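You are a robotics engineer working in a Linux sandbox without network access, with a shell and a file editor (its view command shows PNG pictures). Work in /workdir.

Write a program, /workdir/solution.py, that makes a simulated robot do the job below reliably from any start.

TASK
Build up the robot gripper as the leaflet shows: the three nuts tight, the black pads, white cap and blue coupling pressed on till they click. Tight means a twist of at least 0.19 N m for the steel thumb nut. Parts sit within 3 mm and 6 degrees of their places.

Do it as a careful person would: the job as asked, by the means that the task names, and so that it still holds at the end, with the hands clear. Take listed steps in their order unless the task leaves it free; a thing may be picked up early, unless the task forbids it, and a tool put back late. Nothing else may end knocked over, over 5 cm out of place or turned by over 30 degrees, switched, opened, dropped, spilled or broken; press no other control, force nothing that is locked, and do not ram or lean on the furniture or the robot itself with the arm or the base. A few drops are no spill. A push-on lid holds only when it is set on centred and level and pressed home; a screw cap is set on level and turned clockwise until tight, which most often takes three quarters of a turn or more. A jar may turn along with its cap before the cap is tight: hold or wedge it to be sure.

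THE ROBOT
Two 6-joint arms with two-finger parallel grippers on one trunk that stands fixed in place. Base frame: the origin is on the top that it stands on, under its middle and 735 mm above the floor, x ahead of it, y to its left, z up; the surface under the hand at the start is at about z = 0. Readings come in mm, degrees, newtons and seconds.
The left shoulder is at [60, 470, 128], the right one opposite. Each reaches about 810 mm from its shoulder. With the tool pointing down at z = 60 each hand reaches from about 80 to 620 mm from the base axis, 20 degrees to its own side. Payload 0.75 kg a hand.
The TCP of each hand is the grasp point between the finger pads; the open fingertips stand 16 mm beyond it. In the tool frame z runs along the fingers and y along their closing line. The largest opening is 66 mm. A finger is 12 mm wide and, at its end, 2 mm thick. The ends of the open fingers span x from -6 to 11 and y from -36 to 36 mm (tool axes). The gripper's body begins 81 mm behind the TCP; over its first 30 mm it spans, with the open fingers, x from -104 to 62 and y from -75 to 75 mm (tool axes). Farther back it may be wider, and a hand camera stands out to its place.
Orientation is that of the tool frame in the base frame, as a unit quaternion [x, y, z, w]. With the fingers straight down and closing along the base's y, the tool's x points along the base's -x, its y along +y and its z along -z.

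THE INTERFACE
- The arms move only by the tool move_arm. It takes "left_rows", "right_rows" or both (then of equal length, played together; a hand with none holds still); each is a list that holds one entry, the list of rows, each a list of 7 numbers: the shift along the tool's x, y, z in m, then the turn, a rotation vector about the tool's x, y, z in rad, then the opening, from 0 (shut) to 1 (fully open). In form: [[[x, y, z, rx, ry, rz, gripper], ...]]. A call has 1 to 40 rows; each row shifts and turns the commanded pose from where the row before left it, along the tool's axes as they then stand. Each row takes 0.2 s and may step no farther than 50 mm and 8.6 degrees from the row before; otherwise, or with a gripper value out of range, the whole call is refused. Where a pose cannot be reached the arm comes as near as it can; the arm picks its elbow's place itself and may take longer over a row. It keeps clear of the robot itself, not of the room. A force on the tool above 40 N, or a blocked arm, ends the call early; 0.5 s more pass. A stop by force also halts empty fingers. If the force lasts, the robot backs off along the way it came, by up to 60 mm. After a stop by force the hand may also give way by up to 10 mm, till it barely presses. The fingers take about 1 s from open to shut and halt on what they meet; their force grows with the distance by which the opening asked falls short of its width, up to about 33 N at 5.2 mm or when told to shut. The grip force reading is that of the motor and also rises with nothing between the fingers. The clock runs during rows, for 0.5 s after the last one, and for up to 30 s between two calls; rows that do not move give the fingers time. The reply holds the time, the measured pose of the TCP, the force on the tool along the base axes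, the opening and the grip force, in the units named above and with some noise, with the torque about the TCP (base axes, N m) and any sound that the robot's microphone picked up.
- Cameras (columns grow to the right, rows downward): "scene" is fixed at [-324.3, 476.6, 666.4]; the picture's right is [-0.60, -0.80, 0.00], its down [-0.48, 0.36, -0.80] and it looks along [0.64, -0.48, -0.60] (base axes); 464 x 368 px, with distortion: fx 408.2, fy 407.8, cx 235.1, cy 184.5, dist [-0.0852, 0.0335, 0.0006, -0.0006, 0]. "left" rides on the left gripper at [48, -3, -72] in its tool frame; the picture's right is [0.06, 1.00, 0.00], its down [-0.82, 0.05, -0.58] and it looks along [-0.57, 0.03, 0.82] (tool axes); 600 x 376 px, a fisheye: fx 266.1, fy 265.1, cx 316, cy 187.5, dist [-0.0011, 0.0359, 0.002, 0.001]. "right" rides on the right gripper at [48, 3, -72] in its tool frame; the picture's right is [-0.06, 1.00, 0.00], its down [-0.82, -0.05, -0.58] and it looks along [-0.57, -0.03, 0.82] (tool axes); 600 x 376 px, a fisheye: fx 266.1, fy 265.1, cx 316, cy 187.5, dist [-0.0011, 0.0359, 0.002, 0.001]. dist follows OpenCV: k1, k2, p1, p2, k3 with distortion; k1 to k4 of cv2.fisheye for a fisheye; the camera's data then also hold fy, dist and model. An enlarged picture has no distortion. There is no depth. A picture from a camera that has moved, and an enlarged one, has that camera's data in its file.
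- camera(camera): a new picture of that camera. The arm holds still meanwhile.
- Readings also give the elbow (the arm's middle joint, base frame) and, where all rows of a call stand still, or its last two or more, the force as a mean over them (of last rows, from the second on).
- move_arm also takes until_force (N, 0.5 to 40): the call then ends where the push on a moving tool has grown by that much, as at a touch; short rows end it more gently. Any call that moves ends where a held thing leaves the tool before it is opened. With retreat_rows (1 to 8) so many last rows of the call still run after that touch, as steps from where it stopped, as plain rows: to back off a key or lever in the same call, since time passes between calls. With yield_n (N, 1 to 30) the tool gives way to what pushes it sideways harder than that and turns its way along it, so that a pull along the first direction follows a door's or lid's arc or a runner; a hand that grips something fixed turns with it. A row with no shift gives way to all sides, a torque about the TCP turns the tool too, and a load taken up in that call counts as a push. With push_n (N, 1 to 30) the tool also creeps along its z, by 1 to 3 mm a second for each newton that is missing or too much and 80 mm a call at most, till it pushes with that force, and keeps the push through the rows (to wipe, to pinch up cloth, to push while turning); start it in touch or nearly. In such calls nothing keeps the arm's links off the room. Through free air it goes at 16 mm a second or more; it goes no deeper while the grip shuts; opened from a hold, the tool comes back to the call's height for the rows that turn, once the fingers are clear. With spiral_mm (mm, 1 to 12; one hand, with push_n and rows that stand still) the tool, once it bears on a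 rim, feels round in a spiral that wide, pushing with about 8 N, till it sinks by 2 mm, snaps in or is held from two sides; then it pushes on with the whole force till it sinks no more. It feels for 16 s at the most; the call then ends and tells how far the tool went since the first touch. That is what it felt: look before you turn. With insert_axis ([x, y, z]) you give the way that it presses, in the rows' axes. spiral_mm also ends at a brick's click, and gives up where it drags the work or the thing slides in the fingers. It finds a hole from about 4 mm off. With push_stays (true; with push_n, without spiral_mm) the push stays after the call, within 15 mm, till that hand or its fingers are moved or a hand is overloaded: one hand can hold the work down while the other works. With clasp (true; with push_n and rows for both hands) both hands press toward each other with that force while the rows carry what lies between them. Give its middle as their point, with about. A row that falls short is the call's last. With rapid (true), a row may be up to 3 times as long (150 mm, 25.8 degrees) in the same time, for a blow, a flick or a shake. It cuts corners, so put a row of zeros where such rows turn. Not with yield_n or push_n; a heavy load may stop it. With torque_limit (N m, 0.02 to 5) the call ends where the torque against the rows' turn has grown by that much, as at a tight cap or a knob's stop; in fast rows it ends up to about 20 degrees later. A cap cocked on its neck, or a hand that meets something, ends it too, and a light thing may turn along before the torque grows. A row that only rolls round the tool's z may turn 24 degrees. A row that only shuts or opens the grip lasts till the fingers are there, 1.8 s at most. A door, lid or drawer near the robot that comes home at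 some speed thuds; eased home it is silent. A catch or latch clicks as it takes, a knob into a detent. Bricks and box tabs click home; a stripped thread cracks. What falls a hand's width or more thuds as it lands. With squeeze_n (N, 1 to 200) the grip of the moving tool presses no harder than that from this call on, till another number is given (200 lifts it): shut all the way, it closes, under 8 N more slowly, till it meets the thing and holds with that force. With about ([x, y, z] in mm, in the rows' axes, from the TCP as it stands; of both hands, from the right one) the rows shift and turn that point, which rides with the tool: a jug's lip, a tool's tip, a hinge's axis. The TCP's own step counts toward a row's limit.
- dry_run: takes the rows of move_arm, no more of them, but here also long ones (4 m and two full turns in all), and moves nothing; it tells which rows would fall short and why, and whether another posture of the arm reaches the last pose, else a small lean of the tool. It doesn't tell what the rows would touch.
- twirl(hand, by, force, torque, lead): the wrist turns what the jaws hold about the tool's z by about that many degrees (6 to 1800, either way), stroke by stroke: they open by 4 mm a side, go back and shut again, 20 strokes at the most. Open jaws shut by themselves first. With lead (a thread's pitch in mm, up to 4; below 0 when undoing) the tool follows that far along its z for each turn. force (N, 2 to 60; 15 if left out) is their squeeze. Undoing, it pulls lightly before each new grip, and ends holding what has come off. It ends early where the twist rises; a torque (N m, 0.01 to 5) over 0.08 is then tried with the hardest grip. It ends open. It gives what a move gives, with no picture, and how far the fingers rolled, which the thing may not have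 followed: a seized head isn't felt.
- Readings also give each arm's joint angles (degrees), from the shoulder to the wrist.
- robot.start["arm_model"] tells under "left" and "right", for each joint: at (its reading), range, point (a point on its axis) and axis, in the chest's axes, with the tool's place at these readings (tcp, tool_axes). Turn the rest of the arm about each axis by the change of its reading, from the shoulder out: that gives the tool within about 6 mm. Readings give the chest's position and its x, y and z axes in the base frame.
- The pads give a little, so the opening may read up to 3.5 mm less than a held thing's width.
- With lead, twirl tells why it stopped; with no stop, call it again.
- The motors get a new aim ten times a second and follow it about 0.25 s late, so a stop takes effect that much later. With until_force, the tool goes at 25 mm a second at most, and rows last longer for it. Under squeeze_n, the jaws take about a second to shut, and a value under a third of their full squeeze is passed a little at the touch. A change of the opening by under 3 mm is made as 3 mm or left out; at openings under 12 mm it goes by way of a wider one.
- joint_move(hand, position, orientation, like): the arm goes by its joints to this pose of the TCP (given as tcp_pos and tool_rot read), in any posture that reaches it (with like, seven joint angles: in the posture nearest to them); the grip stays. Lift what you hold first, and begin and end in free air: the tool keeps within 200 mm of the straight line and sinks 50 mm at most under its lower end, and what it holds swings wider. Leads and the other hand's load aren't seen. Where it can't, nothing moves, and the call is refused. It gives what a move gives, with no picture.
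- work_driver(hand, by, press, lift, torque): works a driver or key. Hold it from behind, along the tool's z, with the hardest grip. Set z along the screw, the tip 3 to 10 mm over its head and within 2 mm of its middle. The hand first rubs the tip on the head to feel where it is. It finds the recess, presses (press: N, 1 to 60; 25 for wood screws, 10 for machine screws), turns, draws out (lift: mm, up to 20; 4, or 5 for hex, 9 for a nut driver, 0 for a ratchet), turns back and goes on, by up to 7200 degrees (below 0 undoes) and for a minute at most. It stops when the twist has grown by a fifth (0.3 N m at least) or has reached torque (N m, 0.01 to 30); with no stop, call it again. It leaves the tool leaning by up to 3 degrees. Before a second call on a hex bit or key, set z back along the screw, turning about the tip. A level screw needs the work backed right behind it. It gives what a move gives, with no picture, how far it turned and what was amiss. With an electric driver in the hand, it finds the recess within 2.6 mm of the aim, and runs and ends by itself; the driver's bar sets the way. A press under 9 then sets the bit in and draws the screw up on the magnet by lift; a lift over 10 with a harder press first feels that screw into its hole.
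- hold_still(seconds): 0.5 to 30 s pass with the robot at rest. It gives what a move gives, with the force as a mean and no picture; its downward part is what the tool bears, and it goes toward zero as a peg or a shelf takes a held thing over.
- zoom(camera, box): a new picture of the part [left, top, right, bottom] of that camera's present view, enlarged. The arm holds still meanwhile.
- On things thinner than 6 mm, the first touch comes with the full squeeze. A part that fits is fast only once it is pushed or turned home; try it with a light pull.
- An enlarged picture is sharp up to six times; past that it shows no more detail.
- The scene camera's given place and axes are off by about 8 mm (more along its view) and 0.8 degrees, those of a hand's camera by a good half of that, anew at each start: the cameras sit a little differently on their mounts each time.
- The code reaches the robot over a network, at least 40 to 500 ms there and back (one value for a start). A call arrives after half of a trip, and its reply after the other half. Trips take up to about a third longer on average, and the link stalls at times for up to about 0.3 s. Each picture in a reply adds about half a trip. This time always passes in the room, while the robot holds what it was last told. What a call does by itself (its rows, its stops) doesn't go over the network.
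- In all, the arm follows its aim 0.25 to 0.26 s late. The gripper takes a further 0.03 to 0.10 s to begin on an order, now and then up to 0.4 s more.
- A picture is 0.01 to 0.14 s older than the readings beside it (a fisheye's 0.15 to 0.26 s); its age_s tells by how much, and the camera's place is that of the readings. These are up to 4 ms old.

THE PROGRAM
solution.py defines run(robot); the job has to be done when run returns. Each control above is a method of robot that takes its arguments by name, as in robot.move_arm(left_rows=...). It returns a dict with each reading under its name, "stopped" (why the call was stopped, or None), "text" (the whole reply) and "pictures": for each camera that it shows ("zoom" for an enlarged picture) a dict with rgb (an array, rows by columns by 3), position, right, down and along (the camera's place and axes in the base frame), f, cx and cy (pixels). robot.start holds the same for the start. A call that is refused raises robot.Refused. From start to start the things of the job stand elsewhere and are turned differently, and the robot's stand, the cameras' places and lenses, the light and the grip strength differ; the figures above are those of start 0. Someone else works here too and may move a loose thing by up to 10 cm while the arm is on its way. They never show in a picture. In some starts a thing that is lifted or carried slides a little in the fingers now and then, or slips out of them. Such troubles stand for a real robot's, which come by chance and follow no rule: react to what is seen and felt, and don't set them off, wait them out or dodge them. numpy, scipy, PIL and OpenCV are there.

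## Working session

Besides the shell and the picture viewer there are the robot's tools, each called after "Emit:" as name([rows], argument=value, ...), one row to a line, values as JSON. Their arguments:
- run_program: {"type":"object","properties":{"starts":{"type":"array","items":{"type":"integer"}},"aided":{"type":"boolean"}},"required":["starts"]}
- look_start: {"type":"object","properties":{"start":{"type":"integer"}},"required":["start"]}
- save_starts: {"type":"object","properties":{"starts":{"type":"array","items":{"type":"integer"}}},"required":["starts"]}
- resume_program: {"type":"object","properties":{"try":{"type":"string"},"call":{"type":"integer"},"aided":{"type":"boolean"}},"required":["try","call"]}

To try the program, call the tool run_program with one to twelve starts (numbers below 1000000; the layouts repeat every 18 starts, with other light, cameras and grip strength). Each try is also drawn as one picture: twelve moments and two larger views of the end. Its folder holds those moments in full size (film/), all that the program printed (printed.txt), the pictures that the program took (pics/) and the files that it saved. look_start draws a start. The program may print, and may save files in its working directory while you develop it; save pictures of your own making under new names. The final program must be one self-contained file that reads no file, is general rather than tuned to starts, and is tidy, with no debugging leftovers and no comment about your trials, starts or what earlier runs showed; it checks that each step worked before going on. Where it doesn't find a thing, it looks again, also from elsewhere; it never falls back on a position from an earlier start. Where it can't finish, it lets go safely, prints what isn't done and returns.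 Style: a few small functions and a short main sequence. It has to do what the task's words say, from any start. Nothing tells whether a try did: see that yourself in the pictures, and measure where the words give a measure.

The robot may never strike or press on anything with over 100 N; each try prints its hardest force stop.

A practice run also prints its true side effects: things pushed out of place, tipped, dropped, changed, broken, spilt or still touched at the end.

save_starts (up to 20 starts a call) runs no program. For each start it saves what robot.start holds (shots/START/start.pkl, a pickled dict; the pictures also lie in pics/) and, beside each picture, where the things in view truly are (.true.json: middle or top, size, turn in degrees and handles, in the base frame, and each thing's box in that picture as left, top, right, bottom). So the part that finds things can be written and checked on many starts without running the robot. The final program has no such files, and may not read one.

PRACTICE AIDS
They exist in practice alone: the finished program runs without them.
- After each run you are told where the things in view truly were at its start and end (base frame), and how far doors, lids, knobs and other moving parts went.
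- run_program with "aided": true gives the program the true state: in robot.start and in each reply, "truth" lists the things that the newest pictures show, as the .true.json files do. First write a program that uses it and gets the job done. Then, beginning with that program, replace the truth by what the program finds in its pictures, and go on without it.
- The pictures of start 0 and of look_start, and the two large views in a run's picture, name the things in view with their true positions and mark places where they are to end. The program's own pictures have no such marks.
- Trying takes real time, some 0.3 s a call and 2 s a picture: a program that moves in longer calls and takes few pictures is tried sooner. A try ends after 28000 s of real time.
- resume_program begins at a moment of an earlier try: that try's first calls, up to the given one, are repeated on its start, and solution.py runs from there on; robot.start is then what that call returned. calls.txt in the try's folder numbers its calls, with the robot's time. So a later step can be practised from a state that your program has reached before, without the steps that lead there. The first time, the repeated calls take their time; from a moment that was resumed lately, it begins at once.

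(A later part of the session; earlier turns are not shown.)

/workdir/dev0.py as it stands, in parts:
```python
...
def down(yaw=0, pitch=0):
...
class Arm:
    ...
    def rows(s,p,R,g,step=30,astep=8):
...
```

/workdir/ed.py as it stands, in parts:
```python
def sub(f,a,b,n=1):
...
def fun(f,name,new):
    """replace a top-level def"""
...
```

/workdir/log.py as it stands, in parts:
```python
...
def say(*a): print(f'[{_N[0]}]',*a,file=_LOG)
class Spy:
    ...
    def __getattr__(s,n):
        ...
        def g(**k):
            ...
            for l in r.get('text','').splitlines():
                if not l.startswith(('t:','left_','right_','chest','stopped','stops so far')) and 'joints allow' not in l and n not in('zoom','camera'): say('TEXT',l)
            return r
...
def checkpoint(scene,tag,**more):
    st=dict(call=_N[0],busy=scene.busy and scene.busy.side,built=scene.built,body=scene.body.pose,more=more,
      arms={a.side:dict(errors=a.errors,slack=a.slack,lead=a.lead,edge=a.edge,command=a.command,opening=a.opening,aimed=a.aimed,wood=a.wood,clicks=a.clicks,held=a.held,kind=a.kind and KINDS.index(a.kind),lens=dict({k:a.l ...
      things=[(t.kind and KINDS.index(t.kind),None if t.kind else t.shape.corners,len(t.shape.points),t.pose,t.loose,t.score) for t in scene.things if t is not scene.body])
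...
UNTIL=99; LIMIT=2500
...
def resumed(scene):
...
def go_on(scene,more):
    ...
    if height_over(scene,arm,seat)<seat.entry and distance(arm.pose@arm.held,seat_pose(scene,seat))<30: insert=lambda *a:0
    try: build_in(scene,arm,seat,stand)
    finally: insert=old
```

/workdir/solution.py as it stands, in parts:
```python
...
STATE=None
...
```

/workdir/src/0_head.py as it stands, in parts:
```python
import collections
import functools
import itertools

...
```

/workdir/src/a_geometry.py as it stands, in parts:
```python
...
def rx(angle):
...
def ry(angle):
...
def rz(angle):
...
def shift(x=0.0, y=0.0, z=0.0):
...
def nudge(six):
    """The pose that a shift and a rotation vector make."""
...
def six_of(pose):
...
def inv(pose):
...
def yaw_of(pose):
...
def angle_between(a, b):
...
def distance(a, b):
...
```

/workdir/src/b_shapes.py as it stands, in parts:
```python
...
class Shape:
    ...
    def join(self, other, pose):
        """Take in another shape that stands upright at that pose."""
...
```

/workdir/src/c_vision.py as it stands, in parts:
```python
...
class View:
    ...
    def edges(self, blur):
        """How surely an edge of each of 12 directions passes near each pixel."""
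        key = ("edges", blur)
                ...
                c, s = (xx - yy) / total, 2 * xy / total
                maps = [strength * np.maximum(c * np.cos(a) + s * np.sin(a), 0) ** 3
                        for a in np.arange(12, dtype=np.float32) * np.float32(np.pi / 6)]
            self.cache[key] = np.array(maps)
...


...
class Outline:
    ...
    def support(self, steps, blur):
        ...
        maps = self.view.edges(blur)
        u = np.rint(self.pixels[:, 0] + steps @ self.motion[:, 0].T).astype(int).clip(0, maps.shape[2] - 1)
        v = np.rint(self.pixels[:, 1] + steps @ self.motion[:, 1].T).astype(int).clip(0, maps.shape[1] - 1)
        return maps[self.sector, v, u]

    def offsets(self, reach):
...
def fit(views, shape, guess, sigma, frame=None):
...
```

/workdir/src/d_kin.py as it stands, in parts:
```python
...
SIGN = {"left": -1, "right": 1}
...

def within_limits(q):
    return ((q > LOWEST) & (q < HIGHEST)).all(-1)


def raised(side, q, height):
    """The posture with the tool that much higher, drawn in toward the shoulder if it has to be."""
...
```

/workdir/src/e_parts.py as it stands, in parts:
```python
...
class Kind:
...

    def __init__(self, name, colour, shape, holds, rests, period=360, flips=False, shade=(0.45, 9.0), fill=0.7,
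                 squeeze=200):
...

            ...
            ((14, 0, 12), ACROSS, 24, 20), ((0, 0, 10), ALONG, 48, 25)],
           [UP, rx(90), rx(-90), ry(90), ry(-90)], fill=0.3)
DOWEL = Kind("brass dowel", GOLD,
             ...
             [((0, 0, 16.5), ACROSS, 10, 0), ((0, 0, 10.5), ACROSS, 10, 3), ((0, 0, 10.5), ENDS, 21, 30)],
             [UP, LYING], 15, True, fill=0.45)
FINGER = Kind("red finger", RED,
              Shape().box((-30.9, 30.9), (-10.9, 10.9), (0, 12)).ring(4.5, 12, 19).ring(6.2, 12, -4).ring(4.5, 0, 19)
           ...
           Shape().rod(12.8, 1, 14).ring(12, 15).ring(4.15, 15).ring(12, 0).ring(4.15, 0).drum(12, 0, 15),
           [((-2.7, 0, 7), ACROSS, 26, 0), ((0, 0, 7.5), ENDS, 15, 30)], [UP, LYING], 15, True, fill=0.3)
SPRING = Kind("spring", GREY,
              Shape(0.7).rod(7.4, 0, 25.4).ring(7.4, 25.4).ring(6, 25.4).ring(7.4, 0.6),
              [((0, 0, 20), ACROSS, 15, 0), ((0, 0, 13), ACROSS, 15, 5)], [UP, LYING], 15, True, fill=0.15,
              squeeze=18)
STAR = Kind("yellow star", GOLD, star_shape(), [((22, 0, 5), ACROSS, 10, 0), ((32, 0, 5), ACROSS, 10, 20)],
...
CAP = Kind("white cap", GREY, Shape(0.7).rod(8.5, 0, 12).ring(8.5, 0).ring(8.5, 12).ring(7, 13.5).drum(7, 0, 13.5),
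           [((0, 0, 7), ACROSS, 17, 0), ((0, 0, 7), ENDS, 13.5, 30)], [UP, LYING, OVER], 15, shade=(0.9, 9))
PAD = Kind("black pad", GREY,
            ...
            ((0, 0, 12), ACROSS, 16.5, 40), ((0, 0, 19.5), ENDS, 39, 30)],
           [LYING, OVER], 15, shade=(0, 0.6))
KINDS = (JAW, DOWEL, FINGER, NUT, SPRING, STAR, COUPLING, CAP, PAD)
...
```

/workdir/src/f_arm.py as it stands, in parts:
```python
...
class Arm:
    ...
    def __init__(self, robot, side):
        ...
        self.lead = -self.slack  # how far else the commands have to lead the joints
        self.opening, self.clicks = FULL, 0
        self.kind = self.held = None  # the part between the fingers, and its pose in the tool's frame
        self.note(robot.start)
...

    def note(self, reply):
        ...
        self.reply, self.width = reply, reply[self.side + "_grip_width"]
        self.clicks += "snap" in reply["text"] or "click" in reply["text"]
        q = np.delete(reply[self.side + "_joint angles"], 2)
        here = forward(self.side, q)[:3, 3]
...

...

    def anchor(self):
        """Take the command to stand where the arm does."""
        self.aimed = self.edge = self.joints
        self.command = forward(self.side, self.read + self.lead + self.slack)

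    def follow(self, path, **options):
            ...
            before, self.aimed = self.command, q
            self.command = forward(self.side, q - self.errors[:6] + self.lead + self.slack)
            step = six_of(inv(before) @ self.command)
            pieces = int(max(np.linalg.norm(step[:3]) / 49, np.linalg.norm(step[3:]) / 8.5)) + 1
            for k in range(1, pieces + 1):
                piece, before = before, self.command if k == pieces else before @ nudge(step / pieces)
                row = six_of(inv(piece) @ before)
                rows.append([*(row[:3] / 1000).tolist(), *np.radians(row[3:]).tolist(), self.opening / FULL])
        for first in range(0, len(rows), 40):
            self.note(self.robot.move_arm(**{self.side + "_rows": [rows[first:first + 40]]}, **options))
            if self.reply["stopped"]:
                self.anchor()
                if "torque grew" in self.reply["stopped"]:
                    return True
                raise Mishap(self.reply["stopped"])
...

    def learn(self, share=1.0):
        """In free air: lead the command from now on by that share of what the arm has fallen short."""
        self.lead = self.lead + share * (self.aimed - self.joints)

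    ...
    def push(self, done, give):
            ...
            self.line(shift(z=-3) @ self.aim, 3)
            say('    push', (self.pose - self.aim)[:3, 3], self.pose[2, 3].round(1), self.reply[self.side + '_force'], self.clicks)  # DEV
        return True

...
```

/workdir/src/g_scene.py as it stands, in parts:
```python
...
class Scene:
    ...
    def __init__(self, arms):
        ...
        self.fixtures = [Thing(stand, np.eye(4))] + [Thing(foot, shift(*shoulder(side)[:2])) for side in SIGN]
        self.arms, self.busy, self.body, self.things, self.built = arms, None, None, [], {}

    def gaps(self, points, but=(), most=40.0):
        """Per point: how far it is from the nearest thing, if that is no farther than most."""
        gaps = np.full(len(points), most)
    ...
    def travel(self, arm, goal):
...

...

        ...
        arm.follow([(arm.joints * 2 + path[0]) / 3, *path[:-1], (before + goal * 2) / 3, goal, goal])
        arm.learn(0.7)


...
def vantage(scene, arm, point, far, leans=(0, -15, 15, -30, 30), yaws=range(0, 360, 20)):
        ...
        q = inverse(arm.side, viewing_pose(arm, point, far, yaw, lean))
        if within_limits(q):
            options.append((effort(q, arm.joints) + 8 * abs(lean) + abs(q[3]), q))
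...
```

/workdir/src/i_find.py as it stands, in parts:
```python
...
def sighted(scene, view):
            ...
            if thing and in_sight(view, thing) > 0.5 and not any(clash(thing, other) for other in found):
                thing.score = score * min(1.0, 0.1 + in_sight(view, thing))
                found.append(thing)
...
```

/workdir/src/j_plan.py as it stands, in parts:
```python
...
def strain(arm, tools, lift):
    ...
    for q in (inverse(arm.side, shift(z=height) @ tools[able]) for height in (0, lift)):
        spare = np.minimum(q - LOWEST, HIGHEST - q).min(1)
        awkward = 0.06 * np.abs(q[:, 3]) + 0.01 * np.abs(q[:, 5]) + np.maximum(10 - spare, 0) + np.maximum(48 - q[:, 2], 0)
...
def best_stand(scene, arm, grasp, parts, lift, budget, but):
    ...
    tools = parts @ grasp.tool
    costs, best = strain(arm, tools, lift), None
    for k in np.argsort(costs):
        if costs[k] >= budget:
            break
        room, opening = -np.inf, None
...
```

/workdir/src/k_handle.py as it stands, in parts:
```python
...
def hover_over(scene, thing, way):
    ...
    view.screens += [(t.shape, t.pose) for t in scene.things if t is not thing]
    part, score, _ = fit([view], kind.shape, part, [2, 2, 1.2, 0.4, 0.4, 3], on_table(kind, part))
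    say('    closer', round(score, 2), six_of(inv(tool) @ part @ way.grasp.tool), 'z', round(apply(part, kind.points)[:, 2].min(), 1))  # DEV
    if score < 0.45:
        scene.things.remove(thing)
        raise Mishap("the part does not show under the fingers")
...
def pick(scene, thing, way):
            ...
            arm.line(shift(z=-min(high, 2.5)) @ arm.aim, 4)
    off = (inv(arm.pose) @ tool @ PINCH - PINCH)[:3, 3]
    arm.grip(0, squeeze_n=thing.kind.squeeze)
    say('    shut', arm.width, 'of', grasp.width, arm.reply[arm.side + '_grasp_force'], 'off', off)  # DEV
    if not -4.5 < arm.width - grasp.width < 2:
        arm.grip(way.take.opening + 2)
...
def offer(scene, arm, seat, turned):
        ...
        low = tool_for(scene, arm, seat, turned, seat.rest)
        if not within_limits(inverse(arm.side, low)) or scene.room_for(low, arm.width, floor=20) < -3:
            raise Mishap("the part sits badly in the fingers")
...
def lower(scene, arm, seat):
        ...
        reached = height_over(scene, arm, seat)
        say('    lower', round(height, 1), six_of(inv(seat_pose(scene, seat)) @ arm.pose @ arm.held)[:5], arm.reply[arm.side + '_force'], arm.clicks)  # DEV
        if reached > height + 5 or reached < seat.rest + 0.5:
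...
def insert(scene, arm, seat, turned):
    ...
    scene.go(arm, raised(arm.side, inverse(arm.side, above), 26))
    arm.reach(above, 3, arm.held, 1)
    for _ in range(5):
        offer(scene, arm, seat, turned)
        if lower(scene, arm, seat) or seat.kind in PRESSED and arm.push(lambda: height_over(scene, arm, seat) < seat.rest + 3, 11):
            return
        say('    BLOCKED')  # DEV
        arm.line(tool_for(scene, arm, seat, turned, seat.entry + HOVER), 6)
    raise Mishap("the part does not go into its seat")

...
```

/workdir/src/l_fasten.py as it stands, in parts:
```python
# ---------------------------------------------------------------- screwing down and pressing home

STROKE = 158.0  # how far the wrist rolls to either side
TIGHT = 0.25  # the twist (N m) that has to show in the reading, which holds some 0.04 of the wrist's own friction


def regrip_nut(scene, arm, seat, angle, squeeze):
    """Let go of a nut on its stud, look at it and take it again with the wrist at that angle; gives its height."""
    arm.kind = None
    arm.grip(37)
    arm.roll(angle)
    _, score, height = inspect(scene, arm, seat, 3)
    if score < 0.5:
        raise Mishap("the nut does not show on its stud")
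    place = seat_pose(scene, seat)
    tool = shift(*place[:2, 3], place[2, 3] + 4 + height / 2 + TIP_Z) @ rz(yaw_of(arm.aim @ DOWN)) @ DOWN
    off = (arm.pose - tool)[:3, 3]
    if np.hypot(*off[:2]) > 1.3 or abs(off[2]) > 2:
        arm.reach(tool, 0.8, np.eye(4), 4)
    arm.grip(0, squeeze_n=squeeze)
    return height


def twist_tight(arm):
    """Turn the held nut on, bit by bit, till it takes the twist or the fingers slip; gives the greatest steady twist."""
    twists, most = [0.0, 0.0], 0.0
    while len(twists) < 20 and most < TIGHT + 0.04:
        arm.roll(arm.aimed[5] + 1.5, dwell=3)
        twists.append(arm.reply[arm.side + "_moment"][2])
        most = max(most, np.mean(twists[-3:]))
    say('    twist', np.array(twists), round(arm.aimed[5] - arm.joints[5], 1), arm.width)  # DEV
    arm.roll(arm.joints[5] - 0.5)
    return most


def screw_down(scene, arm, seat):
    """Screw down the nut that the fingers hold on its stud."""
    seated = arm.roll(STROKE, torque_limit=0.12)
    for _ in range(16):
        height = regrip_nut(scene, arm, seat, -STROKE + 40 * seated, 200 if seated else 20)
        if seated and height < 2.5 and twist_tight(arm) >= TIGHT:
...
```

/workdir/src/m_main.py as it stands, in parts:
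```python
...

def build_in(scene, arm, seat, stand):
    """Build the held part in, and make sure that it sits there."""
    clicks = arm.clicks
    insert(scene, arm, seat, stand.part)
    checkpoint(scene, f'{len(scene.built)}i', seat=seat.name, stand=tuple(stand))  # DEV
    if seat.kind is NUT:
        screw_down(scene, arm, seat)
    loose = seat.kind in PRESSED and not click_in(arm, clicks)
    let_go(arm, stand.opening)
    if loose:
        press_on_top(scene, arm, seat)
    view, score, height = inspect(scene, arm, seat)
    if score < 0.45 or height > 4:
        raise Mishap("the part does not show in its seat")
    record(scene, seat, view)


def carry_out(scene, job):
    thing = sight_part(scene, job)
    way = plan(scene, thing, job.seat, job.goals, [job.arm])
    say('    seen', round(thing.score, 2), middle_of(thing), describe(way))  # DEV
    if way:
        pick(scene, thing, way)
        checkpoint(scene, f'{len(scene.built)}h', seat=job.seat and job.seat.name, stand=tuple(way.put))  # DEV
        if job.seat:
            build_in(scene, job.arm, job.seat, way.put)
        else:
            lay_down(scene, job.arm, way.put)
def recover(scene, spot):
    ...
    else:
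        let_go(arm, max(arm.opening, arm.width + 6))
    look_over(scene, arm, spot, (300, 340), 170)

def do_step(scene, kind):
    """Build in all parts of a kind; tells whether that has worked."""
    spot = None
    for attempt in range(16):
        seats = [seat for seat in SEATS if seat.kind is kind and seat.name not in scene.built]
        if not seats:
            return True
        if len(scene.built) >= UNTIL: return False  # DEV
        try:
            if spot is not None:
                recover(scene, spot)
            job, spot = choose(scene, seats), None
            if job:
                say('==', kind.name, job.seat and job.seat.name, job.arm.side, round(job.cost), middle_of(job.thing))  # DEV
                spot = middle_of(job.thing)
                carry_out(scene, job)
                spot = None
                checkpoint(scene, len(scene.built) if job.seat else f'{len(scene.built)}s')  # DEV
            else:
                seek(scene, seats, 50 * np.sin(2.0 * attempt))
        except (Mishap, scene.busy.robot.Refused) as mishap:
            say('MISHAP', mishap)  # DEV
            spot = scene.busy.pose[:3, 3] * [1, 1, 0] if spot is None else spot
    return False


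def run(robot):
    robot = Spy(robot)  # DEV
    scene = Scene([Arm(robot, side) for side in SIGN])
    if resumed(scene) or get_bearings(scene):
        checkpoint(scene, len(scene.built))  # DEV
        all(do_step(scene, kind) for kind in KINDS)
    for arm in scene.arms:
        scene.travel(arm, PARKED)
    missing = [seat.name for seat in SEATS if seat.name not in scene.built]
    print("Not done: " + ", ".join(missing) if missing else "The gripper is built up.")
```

```bash
cd /workdir && rm -rf src_bak3 && cp -r src src_bak3 && cat ed.py && python3 - <<'EOF'
from ed import *
sub('0_head.py','import collections\n','import collections\nimport contextlib\n')
# vision: small edge maps
sub('c_vision.py','''                maps = [strength * np.maximum(c * np.cos(a) + s * np.sin(a), 0) ** 3
''','''                maps = [np.uint8(255 * strength * np.clip(c * np.cos(a) + s * np.sin(a), 0, 1) ** 3 + 0.5)
''')
sub('c_vision.py','"""How surely an edge of each of 12 directions passes near each pixel."""','"""How surely (0 to 255) an edge of each of 12 directions passes near each pixel."""')
sub('c_vision.py','return maps[self.sector, v, u]','return maps[self.sector, v, u] / np.float32(255)')
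# kinematics
sub('d_kin.py','''def within_limits(q):
    return ((q > LOWEST) & (q < HIGHEST)).all(-1)


''','')
# shades
sub('e_parts.py','[UP, rx(90), rx(-90), ry(90), ry(-90)], fill=0.3)','[UP, rx(90), rx(-90), ry(90), ry(-90)], shade=(0.75, 9), fill=0.3)')
sub('e_parts.py','''[UP, LYING], 15, True, fill=0.3)''','''[UP, LYING], 15, True,
           shade=(0.75, 9), fill=0.3)''')
sub('e_parts.py','''[UP, LYING], 15, True, fill=0.15,
              squeeze=18)''','''[UP, LYING], 15, True,
              shade=(0.7, 9), fill=0.15, squeeze=18)''')
sub('e_parts.py','shade=(0.9, 9))','shade=(1.1, 9))')
sub('e_parts.py','shade=(0, 0.6))','shade=(0, 0.75))')
sub('e_parts.py','shade=(0.45, 9.0)','shade=(0.4, 9.0)')
# arm
sub('f_arm.py','''        self.opening, self.clicks = FULL, 0
''','''        self.opening, self.home = FULL, False  # home: whether the last part has clicked or has got tight
''')
sub('f_arm.py','''        self.clicks += "snap" in reply["text"] or "click" in reply["text"]
''','''        self.home = "snap" in reply["text"] or "click" in reply["text"] or self.home and "pop" not in reply["text"]
        self.adrift = "out of reach" in reply["text"] or self.adrift
''')
sub('f_arm.py','''        self.kind = self.held = None ''','''        self.adrift = True  # whether the robot's command may differ from the one kept here
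        self.kind = self.held = None ''')
sub('f_arm.py','''    def anchor(self):
        """Take the command to stand where the arm does."""
        self.aimed = self.edge = self.joints
        self.command = forward(self.side, self.read + self.lead + self.slack)
''','''    def spare(self, q):
        """How far a posture keeps off the joints' ends; takes arrays too."""
        return np.minimum(q - self.errors[:6] - LOWEST, HIGHEST - q + self.errors[:6]).min(-1)

    def anchor(self):
        """Take the command to stand where the arm does, as it does after a stop."""
        self.aimed = self.edge = self.joints
        self.command, self.adrift = forward(self.side, self.read), True

    def align(self):
        """In free air: set the robot's command to the one kept here."""
        turned = Rotation.from_matrix(self.command[:3, :3]).as_quat()
        with contextlib.suppress(self.robot.Refused):
            self.note(self.robot.joint_move(hand=self.side, position=self.command[:3, 3].tolist(),
                                            orientation=turned.tolist(), like=self.reply[self.side + "_joint angles"]))
            self.adrift = False
''')
sub('f_arm.py','''            self.command = forward(self.side, q - self.errors[:6] + self.lead + self.slack)
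            step = six_of(inv(before) @ self.command)
            pieces = int(max(np.linalg.norm(step[:3]) / 49, np.linalg.norm(step[3:]) / 8.5)) + 1
            for k in range(1, pieces + 1):
                piece, before = before, self.command if k == pieces else before @ nudge(step / pieces)
                row = six_of(inv(piece) @ before)
''','''            self.command = forward(self.side, np.clip(q - self.errors[:6] + self.lead + self.slack, LOWEST - 3.5, HIGHEST + 3.5))
            step = six_of(inv(before) @ self.command)
            pieces = int(max(np.linalg.norm(step[:3]) / 49, np.linalg.norm(step[3:]) / 8.4)) + 1
            for k in range(pieces):
                row = six_of(inv(nudge(step * k / pieces)) @ nudge(step * (k + 1) / pieces))
''')
sub('f_arm.py','self.lead = self.lead + share * (self.aimed - self.joints)','self.lead = np.clip(self.lead + share * (self.aimed - self.joints), -3, 3)')
sub('f_arm.py',"self.reply[self.side + '_force'], self.clicks)  # DEV","self.reply[self.side + '_force'], self.home)  # DEV")
sub('g_scene.py','''        arm.learn(0.7)
''','''        if arm.adrift:
            arm.align()
        arm.learn(0.7)
''')
sub('g_scene.py','if within_limits(q):','if arm.spare(q) > 0:')
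sub('g_scene.py','''        self.arms, self.busy, self.body, self.things, self.built = arms, None, None, [], {}
''','''        self.arms, self.busy, self.body, self.things, self.built = arms, None, None, [], {}
        self.filled = None  # the seat in which a part has been left that is not yet known to be home
        self.setbacks = []  # the tool poses at which something has gone wrong with the present sort of part
''')
sub('i_find.py','thing.score = score * min(1.0, 0.1 + in_sight(view, thing))','thing.score = score * min(1.0, 0.1 + in_sight(view, thing)) + 0.12 * (distance(view.pose, pose) < NEAR)')
sub('j_plan.py','spare = np.minimum(q - LOWEST, HIGHEST - q).min(1)','spare = arm.spare(q)')
sub('j_plan.py','''    costs, best = strain(arm, tools, lift), None
''','''    costs, best = strain(arm, tools, lift), None
    for tool in scene.setbacks:
        costs += 40 * (np.linalg.norm((tools - tool)[:, :3] * [50, 50, 50, 1], axis=(1, 2)) < 35)
''')
sub('k_handle.py','''    if score < 0.45:
        scene.things.remove(thing)''','''    if score < 0.4:
        scene.things.remove(thing)''')
sub('k_handle.py','''    part, score, _ = fit([view], kind.shape, part, [2, 2, 1.2, 0.4, 0.4, 3], on_table(kind, part))
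''','''    near, far = (fit([view], kind.shape, part, sigma, on_table(kind, part))
                 for sigma in ([2, 2, 1.2, 0.4, 0.4, 3], [4, 4, 2.5, 0.6, 0.6, 7]))
    part, score, _ = far if far[1] > near[1] + 0.08 else near
''')
sub('k_handle.py','''    off = (inv(arm.pose) @ tool @ PINCH - PINCH)[:3, 3]
''','''    off = (inv(arm.pose) @ tool @ PINCH - PINCH)[:3, 3]
    if np.linalg.norm(off) > 5:
        raise Mishap("the fingers have not got round the part")
''')
sub('k_handle.py','if not within_limits(inverse(arm.side, low)) or','if arm.spare(inverse(arm.side, low)) < -2 or')
sub('k_handle.py',"arm.reply[arm.side + '_force'], arm.clicks)  # DEV","arm.reply[arm.side + '_force'], arm.home)  # DEV")
sub('k_handle.py','''    arm.reach(above, 3, arm.held, 1)
    for _ in range(5):
        offer(scene, arm, seat, turned)
        if lower(scene, arm, seat) or seat.kind in PRESSED and arm.push(lambda: height_over(scene, arm, seat) < seat.rest + 3, 11):
            return
''','''    arm.reach(above, 3, arm.held, 1)
    arm.home = False
    for _ in range(5):
        offer(scene, arm, seat, turned)
        if lower(scene, arm, seat) or seat.kind in PRESSED and arm.push(
                lambda: arm.home or height_over(scene, arm, seat) < seat.rest + 3, 11):
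            return
''')
fun('k_handle.py','inspect','''def inspect(scene, arm, seat, heights):
    """Look for a part at these heights over its seat; gives the view, how well that shows it, and how high it stands."""
    kind = seat.kind
    view = arm.look((seat_pose(scene, seat) @ shift(z=heights[0]) @ kind.middle)[:3, 3], 60)
    view.screens.append((kind.shape, seat_pose(scene, seat) @ shift(z=heights[0])))
    sight_body(scene, view)
    view.screens, place = view.screens[:1] + built_parts(scene, seat), seat_pose(scene, seat)
    pose, score, _ = max((fit([view], kind.shape, place @ shift(z=height), [0.6, 0.6, 3, 1, 1, 2]) for height in heights),
                         key=lambda t: t[1])
    shown = colours(view)[silhouette(view, [(kind.shape, pose)]) & (colours(view) != HIDDEN)]
    fill = (shown == kind.colour).sum() / max(len(shown), 1)
    say('    inspect', six_of(inv(place) @ pose), round(score, 2), round(fill, 2), round(angle_between(view.pose[:3, 3] - place[:3, 3], [0, 0, 1])))  # DEV
    return view, score * min(1.0, fill / 0.6), (inv(place) @ pose)[2, 3]


def examine(scene, arm, seat):
    """Look at a seat, from elsewhere too if need be; gives the view and how high the part stands there, or None."""
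    spot = (seat_pose(scene, seat) @ seat.kind.middle)[:3, 3]
    for lean in (0, 25, -25, 38):
        way = lean and vantage(scene, arm, spot, 150, (lean, 0.7 * lean))
        if way:
            scene.go(arm, way[1])
        view, score, height = inspect(scene, arm, seat, (0, 6, 12)[:2 + bool(lean)])
        if arm.home or score > 0.63 and angle_between(view.pose[:3, 3] - spot, [0, 0, 1]) > 12:
            return view, height
    return view, None
''')
open('src/l_fasten.py','w').write('''# ---------------------------------------------------------------- screwing down and pressing home

STROKE = 156.0  # how far the wrist rolls to either side
TIGHT = 0.25  # the twist (N m) that has to show in the reading, which holds some 0.04 of the wrist's own friction
ROUND_NUT = 46.0  # how wide the fingers open round a nut


def regrip_nut(scene, arm, seat, angle, squeeze):
    """Let go of a nut on its stud, look at it and take it again with the wrist at that angle; gives its height."""
    arm.grip(ROUND_NUT)
    arm.roll(SIGN[arm.side] * angle)
    _, score, height = inspect(scene, arm, seat, [3])
    if score < 0.45:
        raise Mishap("the nut does not show on its stud")
    place = seat_pose(scene, seat)
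    tool = shift(*place[:2, 3], place[2, 3] + 4 + height / 2 + TIP_Z) @ rz(yaw_of(arm.aim @ DOWN)) @ DOWN
    off = (arm.pose - tool)[:3, 3]
    say('    regrip', off)  # DEV
    if np.hypot(*off[:2]) > 1.3 or abs(off[2]) > 2:
        arm.reach(tool, 0.8, np.eye(4), 4)
    arm.grip(0, squeeze_n=squeeze)
    return height


def twist_tight(arm):
    """Turn the held nut on, bit by bit, till it takes the twist or the fingers slip; gives the greatest steady twist."""
    twists, most = [0.0, 0.0], 0.0
    while len(twists) < 20 and most < TIGHT + 0.04:
        arm.roll(arm.aimed[5] + 1.5 * SIGN[arm.side], dwell=3)
        twists.append(arm.reply[arm.side + "_moment"][2])
        most = max(most, np.mean(twists[-3:]))
    say('    twist', np.array(twists), round(arm.aimed[5] - arm.joints[5], 1), arm.width)  # DEV
    arm.roll(arm.joints[5] - 0.5 * SIGN[arm.side])
    return most


def screw_down(scene, arm, seat):
    """Screw down the nut that stands on its stud, between the fingers or under them."""
    for _ in range(18):
        arm.line(shift(z=-1) @ arm.aim)
        seated = arm.roll(SIGN[arm.side] * STROKE, torque_limit=0.12)
        arm.line(shift(z=1) @ arm.aim)
        height = regrip_nut(scene, arm, seat, 40 * seated - STROKE, 200 if seated else 20)
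        if seated and height < 2.5 and twist_tight(arm) >= TIGHT:
            arm.home = True
            return
    raise Mishap("the nut does not get tight")


def screw_again(scene, arm, seat):
    """Come back to a nut that stands on its stud, and screw it down."""
    q = inverse(arm.side, shift(*seat_pose(scene, seat)[:3, 3]) @ shift(z=60) @ DOWN)
    arm.opening = ROUND_NUT
    scene.go(arm, np.r_[q[:5], SIGN[arm.side] * STROKE])
    screw_down(scene, arm, seat)
    let_go(arm, ROUND_NUT)


def click_in(arm):
    """Push down till the part has clicked, or as hard as may be."""
    arm.push(lambda: arm.home, 28)
    arm.ease()


def press_on_top(scene, arm, seat):
    """Press a part that stands in its seat with the shut fingertips."""
    tip, top = shift(TIP_X, 0, TIP_Z), seat.kind.middle @ seat.kind.middle
    spot = (seat_pose(scene, seat) @ top)[:3, 3]
    tools = np.array([shift(*spot) @ rz(yaw) @ DOWN @ inv(tip) for yaw in range(0, 360, 15)])
    tool = tools[(strain(arm, tools, 25) - [3 * min(scene.room_for(tool, 0), 8) for tool in tools]).argmin()]
    scene.go(arm, inverse(arm.side, shift(z=45) @ tool))
    arm.grip(0)
    sight_body(scene, arm.look(spot, 70))
    arm.reach(shift(*(seat_pose(scene, seat) @ top)[:3, 3] - spot + [0, 0, seat.entry + 3]) @ tool, 0.7, tip)
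    click_in(arm)
    arm.rise(30)
    arm.grip(40)


''')
fun('m_main.py','build_in','''def build_in(scene, arm, seat, stand):
    """Set the held part in its seat, screw it down or press it home, and let go."""
    insert(scene, arm, seat, stand.part)
    checkpoint(scene, f'{len(scene.built)}i', seat=seat.name, stand=tuple(stand))  # DEV
    arm.kind, scene.filled = None, seat
    if seat.kind is NUT:
        screw_down(scene, arm, seat)
    if seat.kind in PRESSED:
        click_in(arm)
    let_go(arm, stand.opening)


def secure(scene, arm, seat):
    """Look at the part left in a seat: note it as built in, bring it home, or count it among the loose ones again."""
    view, height = examine(scene, arm, seat)
    if height is not None and not arm.home and seat.kind in (NUT, *PRESSED):
        (screw_again if seat.kind is NUT else press_on_top)(scene, arm, seat)
        return
    scene.filled = None
    if height is None:
        raise Mishap("the part does not show in its seat")
    if arm.home or height < 4:
        record(scene, seat, view)
        checkpoint(scene, len(scene.built))  # DEV
    else:
        scene.things.append(Thing(seat.kind.shape, seat_pose(scene, seat) @ shift(z=height), seat.kind, True))
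''')
fun('m_main.py','do_step','''def do_step(scene, kind):
    """Build in all parts of a kind; tells whether that has worked."""
    spot, scene.setbacks = None, []
    for attempt in range(28):
        seats = [seat for seat in SEATS if seat.kind is kind and seat.name not in scene.built]
        if not seats:
            return True
        if len(scene.built) >= UNTIL: return False  # DEV
        try:
            if spot is not None:
                recover(scene, spot)
            job, spot = None if scene.filled else choose(scene, seats), None
            if scene.filled:
                secure(scene, scene.busy, scene.filled)
            elif job:
                say('==', kind.name, job.seat and job.seat.name, job.arm.side, round(job.cost), middle_of(job.thing))  # DEV
                spot = middle_of(job.thing)
                carry_out(scene, job)
                spot = None
                if not job.seat: checkpoint(scene, f'{len(scene.built)}s')  # DEV
            else:
                seek(scene, seats, 50 * np.sin(2.0 * attempt))
        except Mishap as mishap:
            say('MISHAP', mishap)  # DEV
            scene.setbacks.append(scene.busy.pose)
            spot = scene.busy.pose[:3, 3] * [1, 1, 0] if spot is None else spot
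    return False
''')
fun('m_main.py','run','''def run(robot):
    robot = Spy(robot)  # DEV
    scene = Scene([Arm(robot, side) for side in SIGN])
    if resumed(scene): all(do_step(scene, kind) for kind in KINDS)  # DEV
    with contextlib.suppress(Mishap):
        if STATE: raise Mishap  # DEV
        if get_bearings(scene):
            checkpoint(scene, 0)  # DEV
            all(do_step(scene, kind) for kind in KINDS)
    for arm in scene.arms:
        with contextlib.suppress(Mishap):
            if arm.kind:
                put_aside(scene, arm)
            scene.travel(arm, PARKED)
    missing = [seat.name for seat in SEATS if seat.name not in scene.built]
    print("Not done: " + ", ".join(missing) if missing else "The gripper is built up.")
''')
s=open('log.py').read()
s=s.replace('clicks=a.clicks','home=a.home,adrift=a.adrift').replace("(('t:','left_'","(('t:','left_'")
open('log.py','w').write(s)
EOF
grep -n "within_limits\|clicks" src/*
```

```text
def sub(f,a,b,n=1):
    f='/workdir/'+(f if '/' in f or f in('log.py',) else 'src/'+f); s=open(f).read(); assert a in s,(f,a); open(f,'w').write(s.replace(a,b,n))
def fun(f,name,new):
    """replace a top-level def"""
    import re
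    f='/workdir/src/'+f; s=open(f).read(); m=re.search(r'^def '+name+r'\(.*?(?=^\S|\Z)',s,re.S|re.M); assert m,name
    open(f,'w').write(s[:m.start()]+(new.strip('\n')+'\n\n\n' if new else '')+s[m.end():])
```

```bash
cd /workdir && free -m | head -2 && python3 - <<'EOF'
from ed import *
sub('c_vision.py','''        u = np.rint(self.pixels[:, 0] + steps @ self.motion[:, 0].T).astype(int).clip(0, maps.shape[2] - 1)
        v = np.rint(self.pixels[:, 1] + steps @ self.motion[:, 1].T).astype(int).clip(0, maps.shape[1] - 1)
        return maps[self.sector, v, u] / np.float32(255)
''','''        u, v = (np.int32(np.float32(steps) @ np.float32(self.motion[:, k].T) + np.float32(self.pixels[:, k] + 0.5))
                .clip(0, maps.shape[2 - k] - 1) for k in (0, 1))
        return maps.take((np.int32(self.sector) * maps.shape[1] + v) * maps.shape[2] + u) / np.float32(255)
''')
sub('f_arm.py','''            self.note(self.robot.move_arm(**{self.side + "_rows": [rows[first:first + 40]]}, **options))
''','''            try:
                self.note(self.robot.move_arm(**{self.side + "_rows": [rows[first:first + 40]]}, **options))
            except self.robot.Refused as refusal:
                self.reply = dict(self.reply, stopped=str(refusal))
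''')
sub('m_main.py','let_go(arm, max(arm.opening, arm.width + 6))','let_go(arm, arm.opening or arm.width + 12)')
EOF
cat det.sh; cat t19.py | head -50
```

```text
               total        used        free      shared  buff/cache   available
Mem:            3984         342        3632          13         246        3642
export OMP_NUM_THREADS=1 OPENBLAS_NUM_THREADS=1; (o=a python3 t19.py 013_start11 013_start13 013_start16 013_start2 > v/a.txt 2>&1 &  o=b python3 t19.py 013_start4 013_start7 013_start8 012_start0 012_start5 > v/b.txt 2>&1; wait); cat v/a.txt v/b.txt
exec(open('t15.py').read().split("if __name__")[0])
NAMES={'base jaw':JAW,'brass dowel':DOWEL,'gripper finger':FINGER,'ejector spring':SPRING,'ejector star':STAR,'steel thumb nut':NUT,'grip pad':PAD}
LOG=open('v/det%s.log'%os.environ.get('o','a'),'w'); say=lambda *a:print(*a,file=LOG)
ims=[]
for run in sys.argv[1:]:
    V,arms,C=setup(run); V=V[:C['nsurvey']]; t=time.time(); say(run)
    scene=Scene(list(arms.values())); scene.body=Thing(body_shape(),C['body']); scene.things.append(scene.body)
    mark_boards(scene,V); mark_leaflets(scene,V)
    for v in V: take_in(scene,v)
    im=mosaic(V); P=lambda p:(int(560-p[1]),int(660-p[0]))
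    for th in scene.things+scene.fixtures:
        for c in th.shape.corners:
            c=apply(th.pose,c); c=c[c[:,2]<70]
            if len(c): cv2.polylines(im,[cv2.convexHull(np.array([P(p) for p in c]))],True,(0,255,0))
        if th.kind: cv2.putText(im,f'{th.kind.name.split()[-1]} {th.score:.2f}',P(th.pose[:,3]+[20,20,0,0]),0,0.55,(255,255,255),1,cv2.LINE_AA)
    ims.append(im); err=[]
    for x in truth(int(run.split('start')[1])):
        d=[((th.pose@th.kind.middle)[:3,3]-x['centre']) for th in scene.things if th.kind is NAMES[x['name']]]
        d=min(d,key=np.linalg.norm) if d else np.array([99,99,99])
        if np.linalg.norm(d)>12: print('  MISSED',x['name'],x['centre'])
        else: err.append(d)
    print(run,round(time.time()-t),'s',[sum(th.kind is k for th in scene.things) for k in KINDS],'err',np.abs(err).max(0),'min score',min(th.score for th in scene.things if th.kind))
mont(ims,'v/%s.png'%os.environ.get('o','a'),min(2,len(ims)),0.68 if len(ims)>1 else 1.2)
```

```bash
cd /workdir && time ./det.sh 2>&1 | tail -14; export OMP_NUM_THREADS=1; /usr/bin/env python3 -c "
import resource,sys
sys.argv=['t19.py','013_start11']
exec(open('t19.py').read())
print(resource.getrusage(resource.RUSAGE_SELF).ru_maxrss//1024)"
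```

```text
bash: line 178: ./det.sh: Permission denied
  MISSED ejector star [152.0, 27.0, 4.0]
013_start11 33 s [3, 3, 3, 4, 1, 1, 1, 1, 3] err [10.36  7.99  1.84] min score 0.6207140458454184
260
real	0m0.005s
user	0m0.001s
sys	0m0.004s
```

```bash
cd /workdir && time bash det.sh 2>&1 | tail -24
```

```text
  MISSED ejector star [152.0, 27.0, 4.0]
013_start11 36 s [3, 3, 3, 4, 1, 1, 1, 1, 3] err [10.36  7.99  1.84] min score 0.6207140458454184
013_start13 30 s [3, 3, 3, 3, 1, 1, 1, 1, 3] err [8.18 8.61 1.01] min score 0.6148212552070618
013_start16 34 s [3, 3, 3, 3, 1, 1, 1, 1, 3] err [9.34 4.22 1.37] min score 0.6833721995353699
013_start2 34 s [3, 3, 3, 3, 1, 1, 1, 1, 3] err [9.27 2.72 1.65] min score 0.6659922003746033
013_start4 35 s [3, 3, 3, 3, 1, 1, 1, 1, 3] err [4.74 7.55 1.63] min score 0.6386640071868896
013_start7 30 s [3, 3, 3, 3, 1, 1, 1, 1, 3] err [5.07 7.39 1.46] min score 0.6022925972938538
013_start8 25 s [3, 3, 3, 3, 1, 1, 1, 1, 3] err [5.95 4.14 2.06] min score 0.6499868035316467
012_start0 26 s [3, 3, 3, 3, 1, 1, 1, 1, 3] err [4.56 8.35 1.35] min score 0.5917923061170262
012_start5 34 s [3, 3, 3, 3, 1, 1, 1, 1, 3] err [4.22 7.97 2.06] min score 0.7060935497283936
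real	2m34.878s
user	4m47.015s
sys	0m2.243s
```

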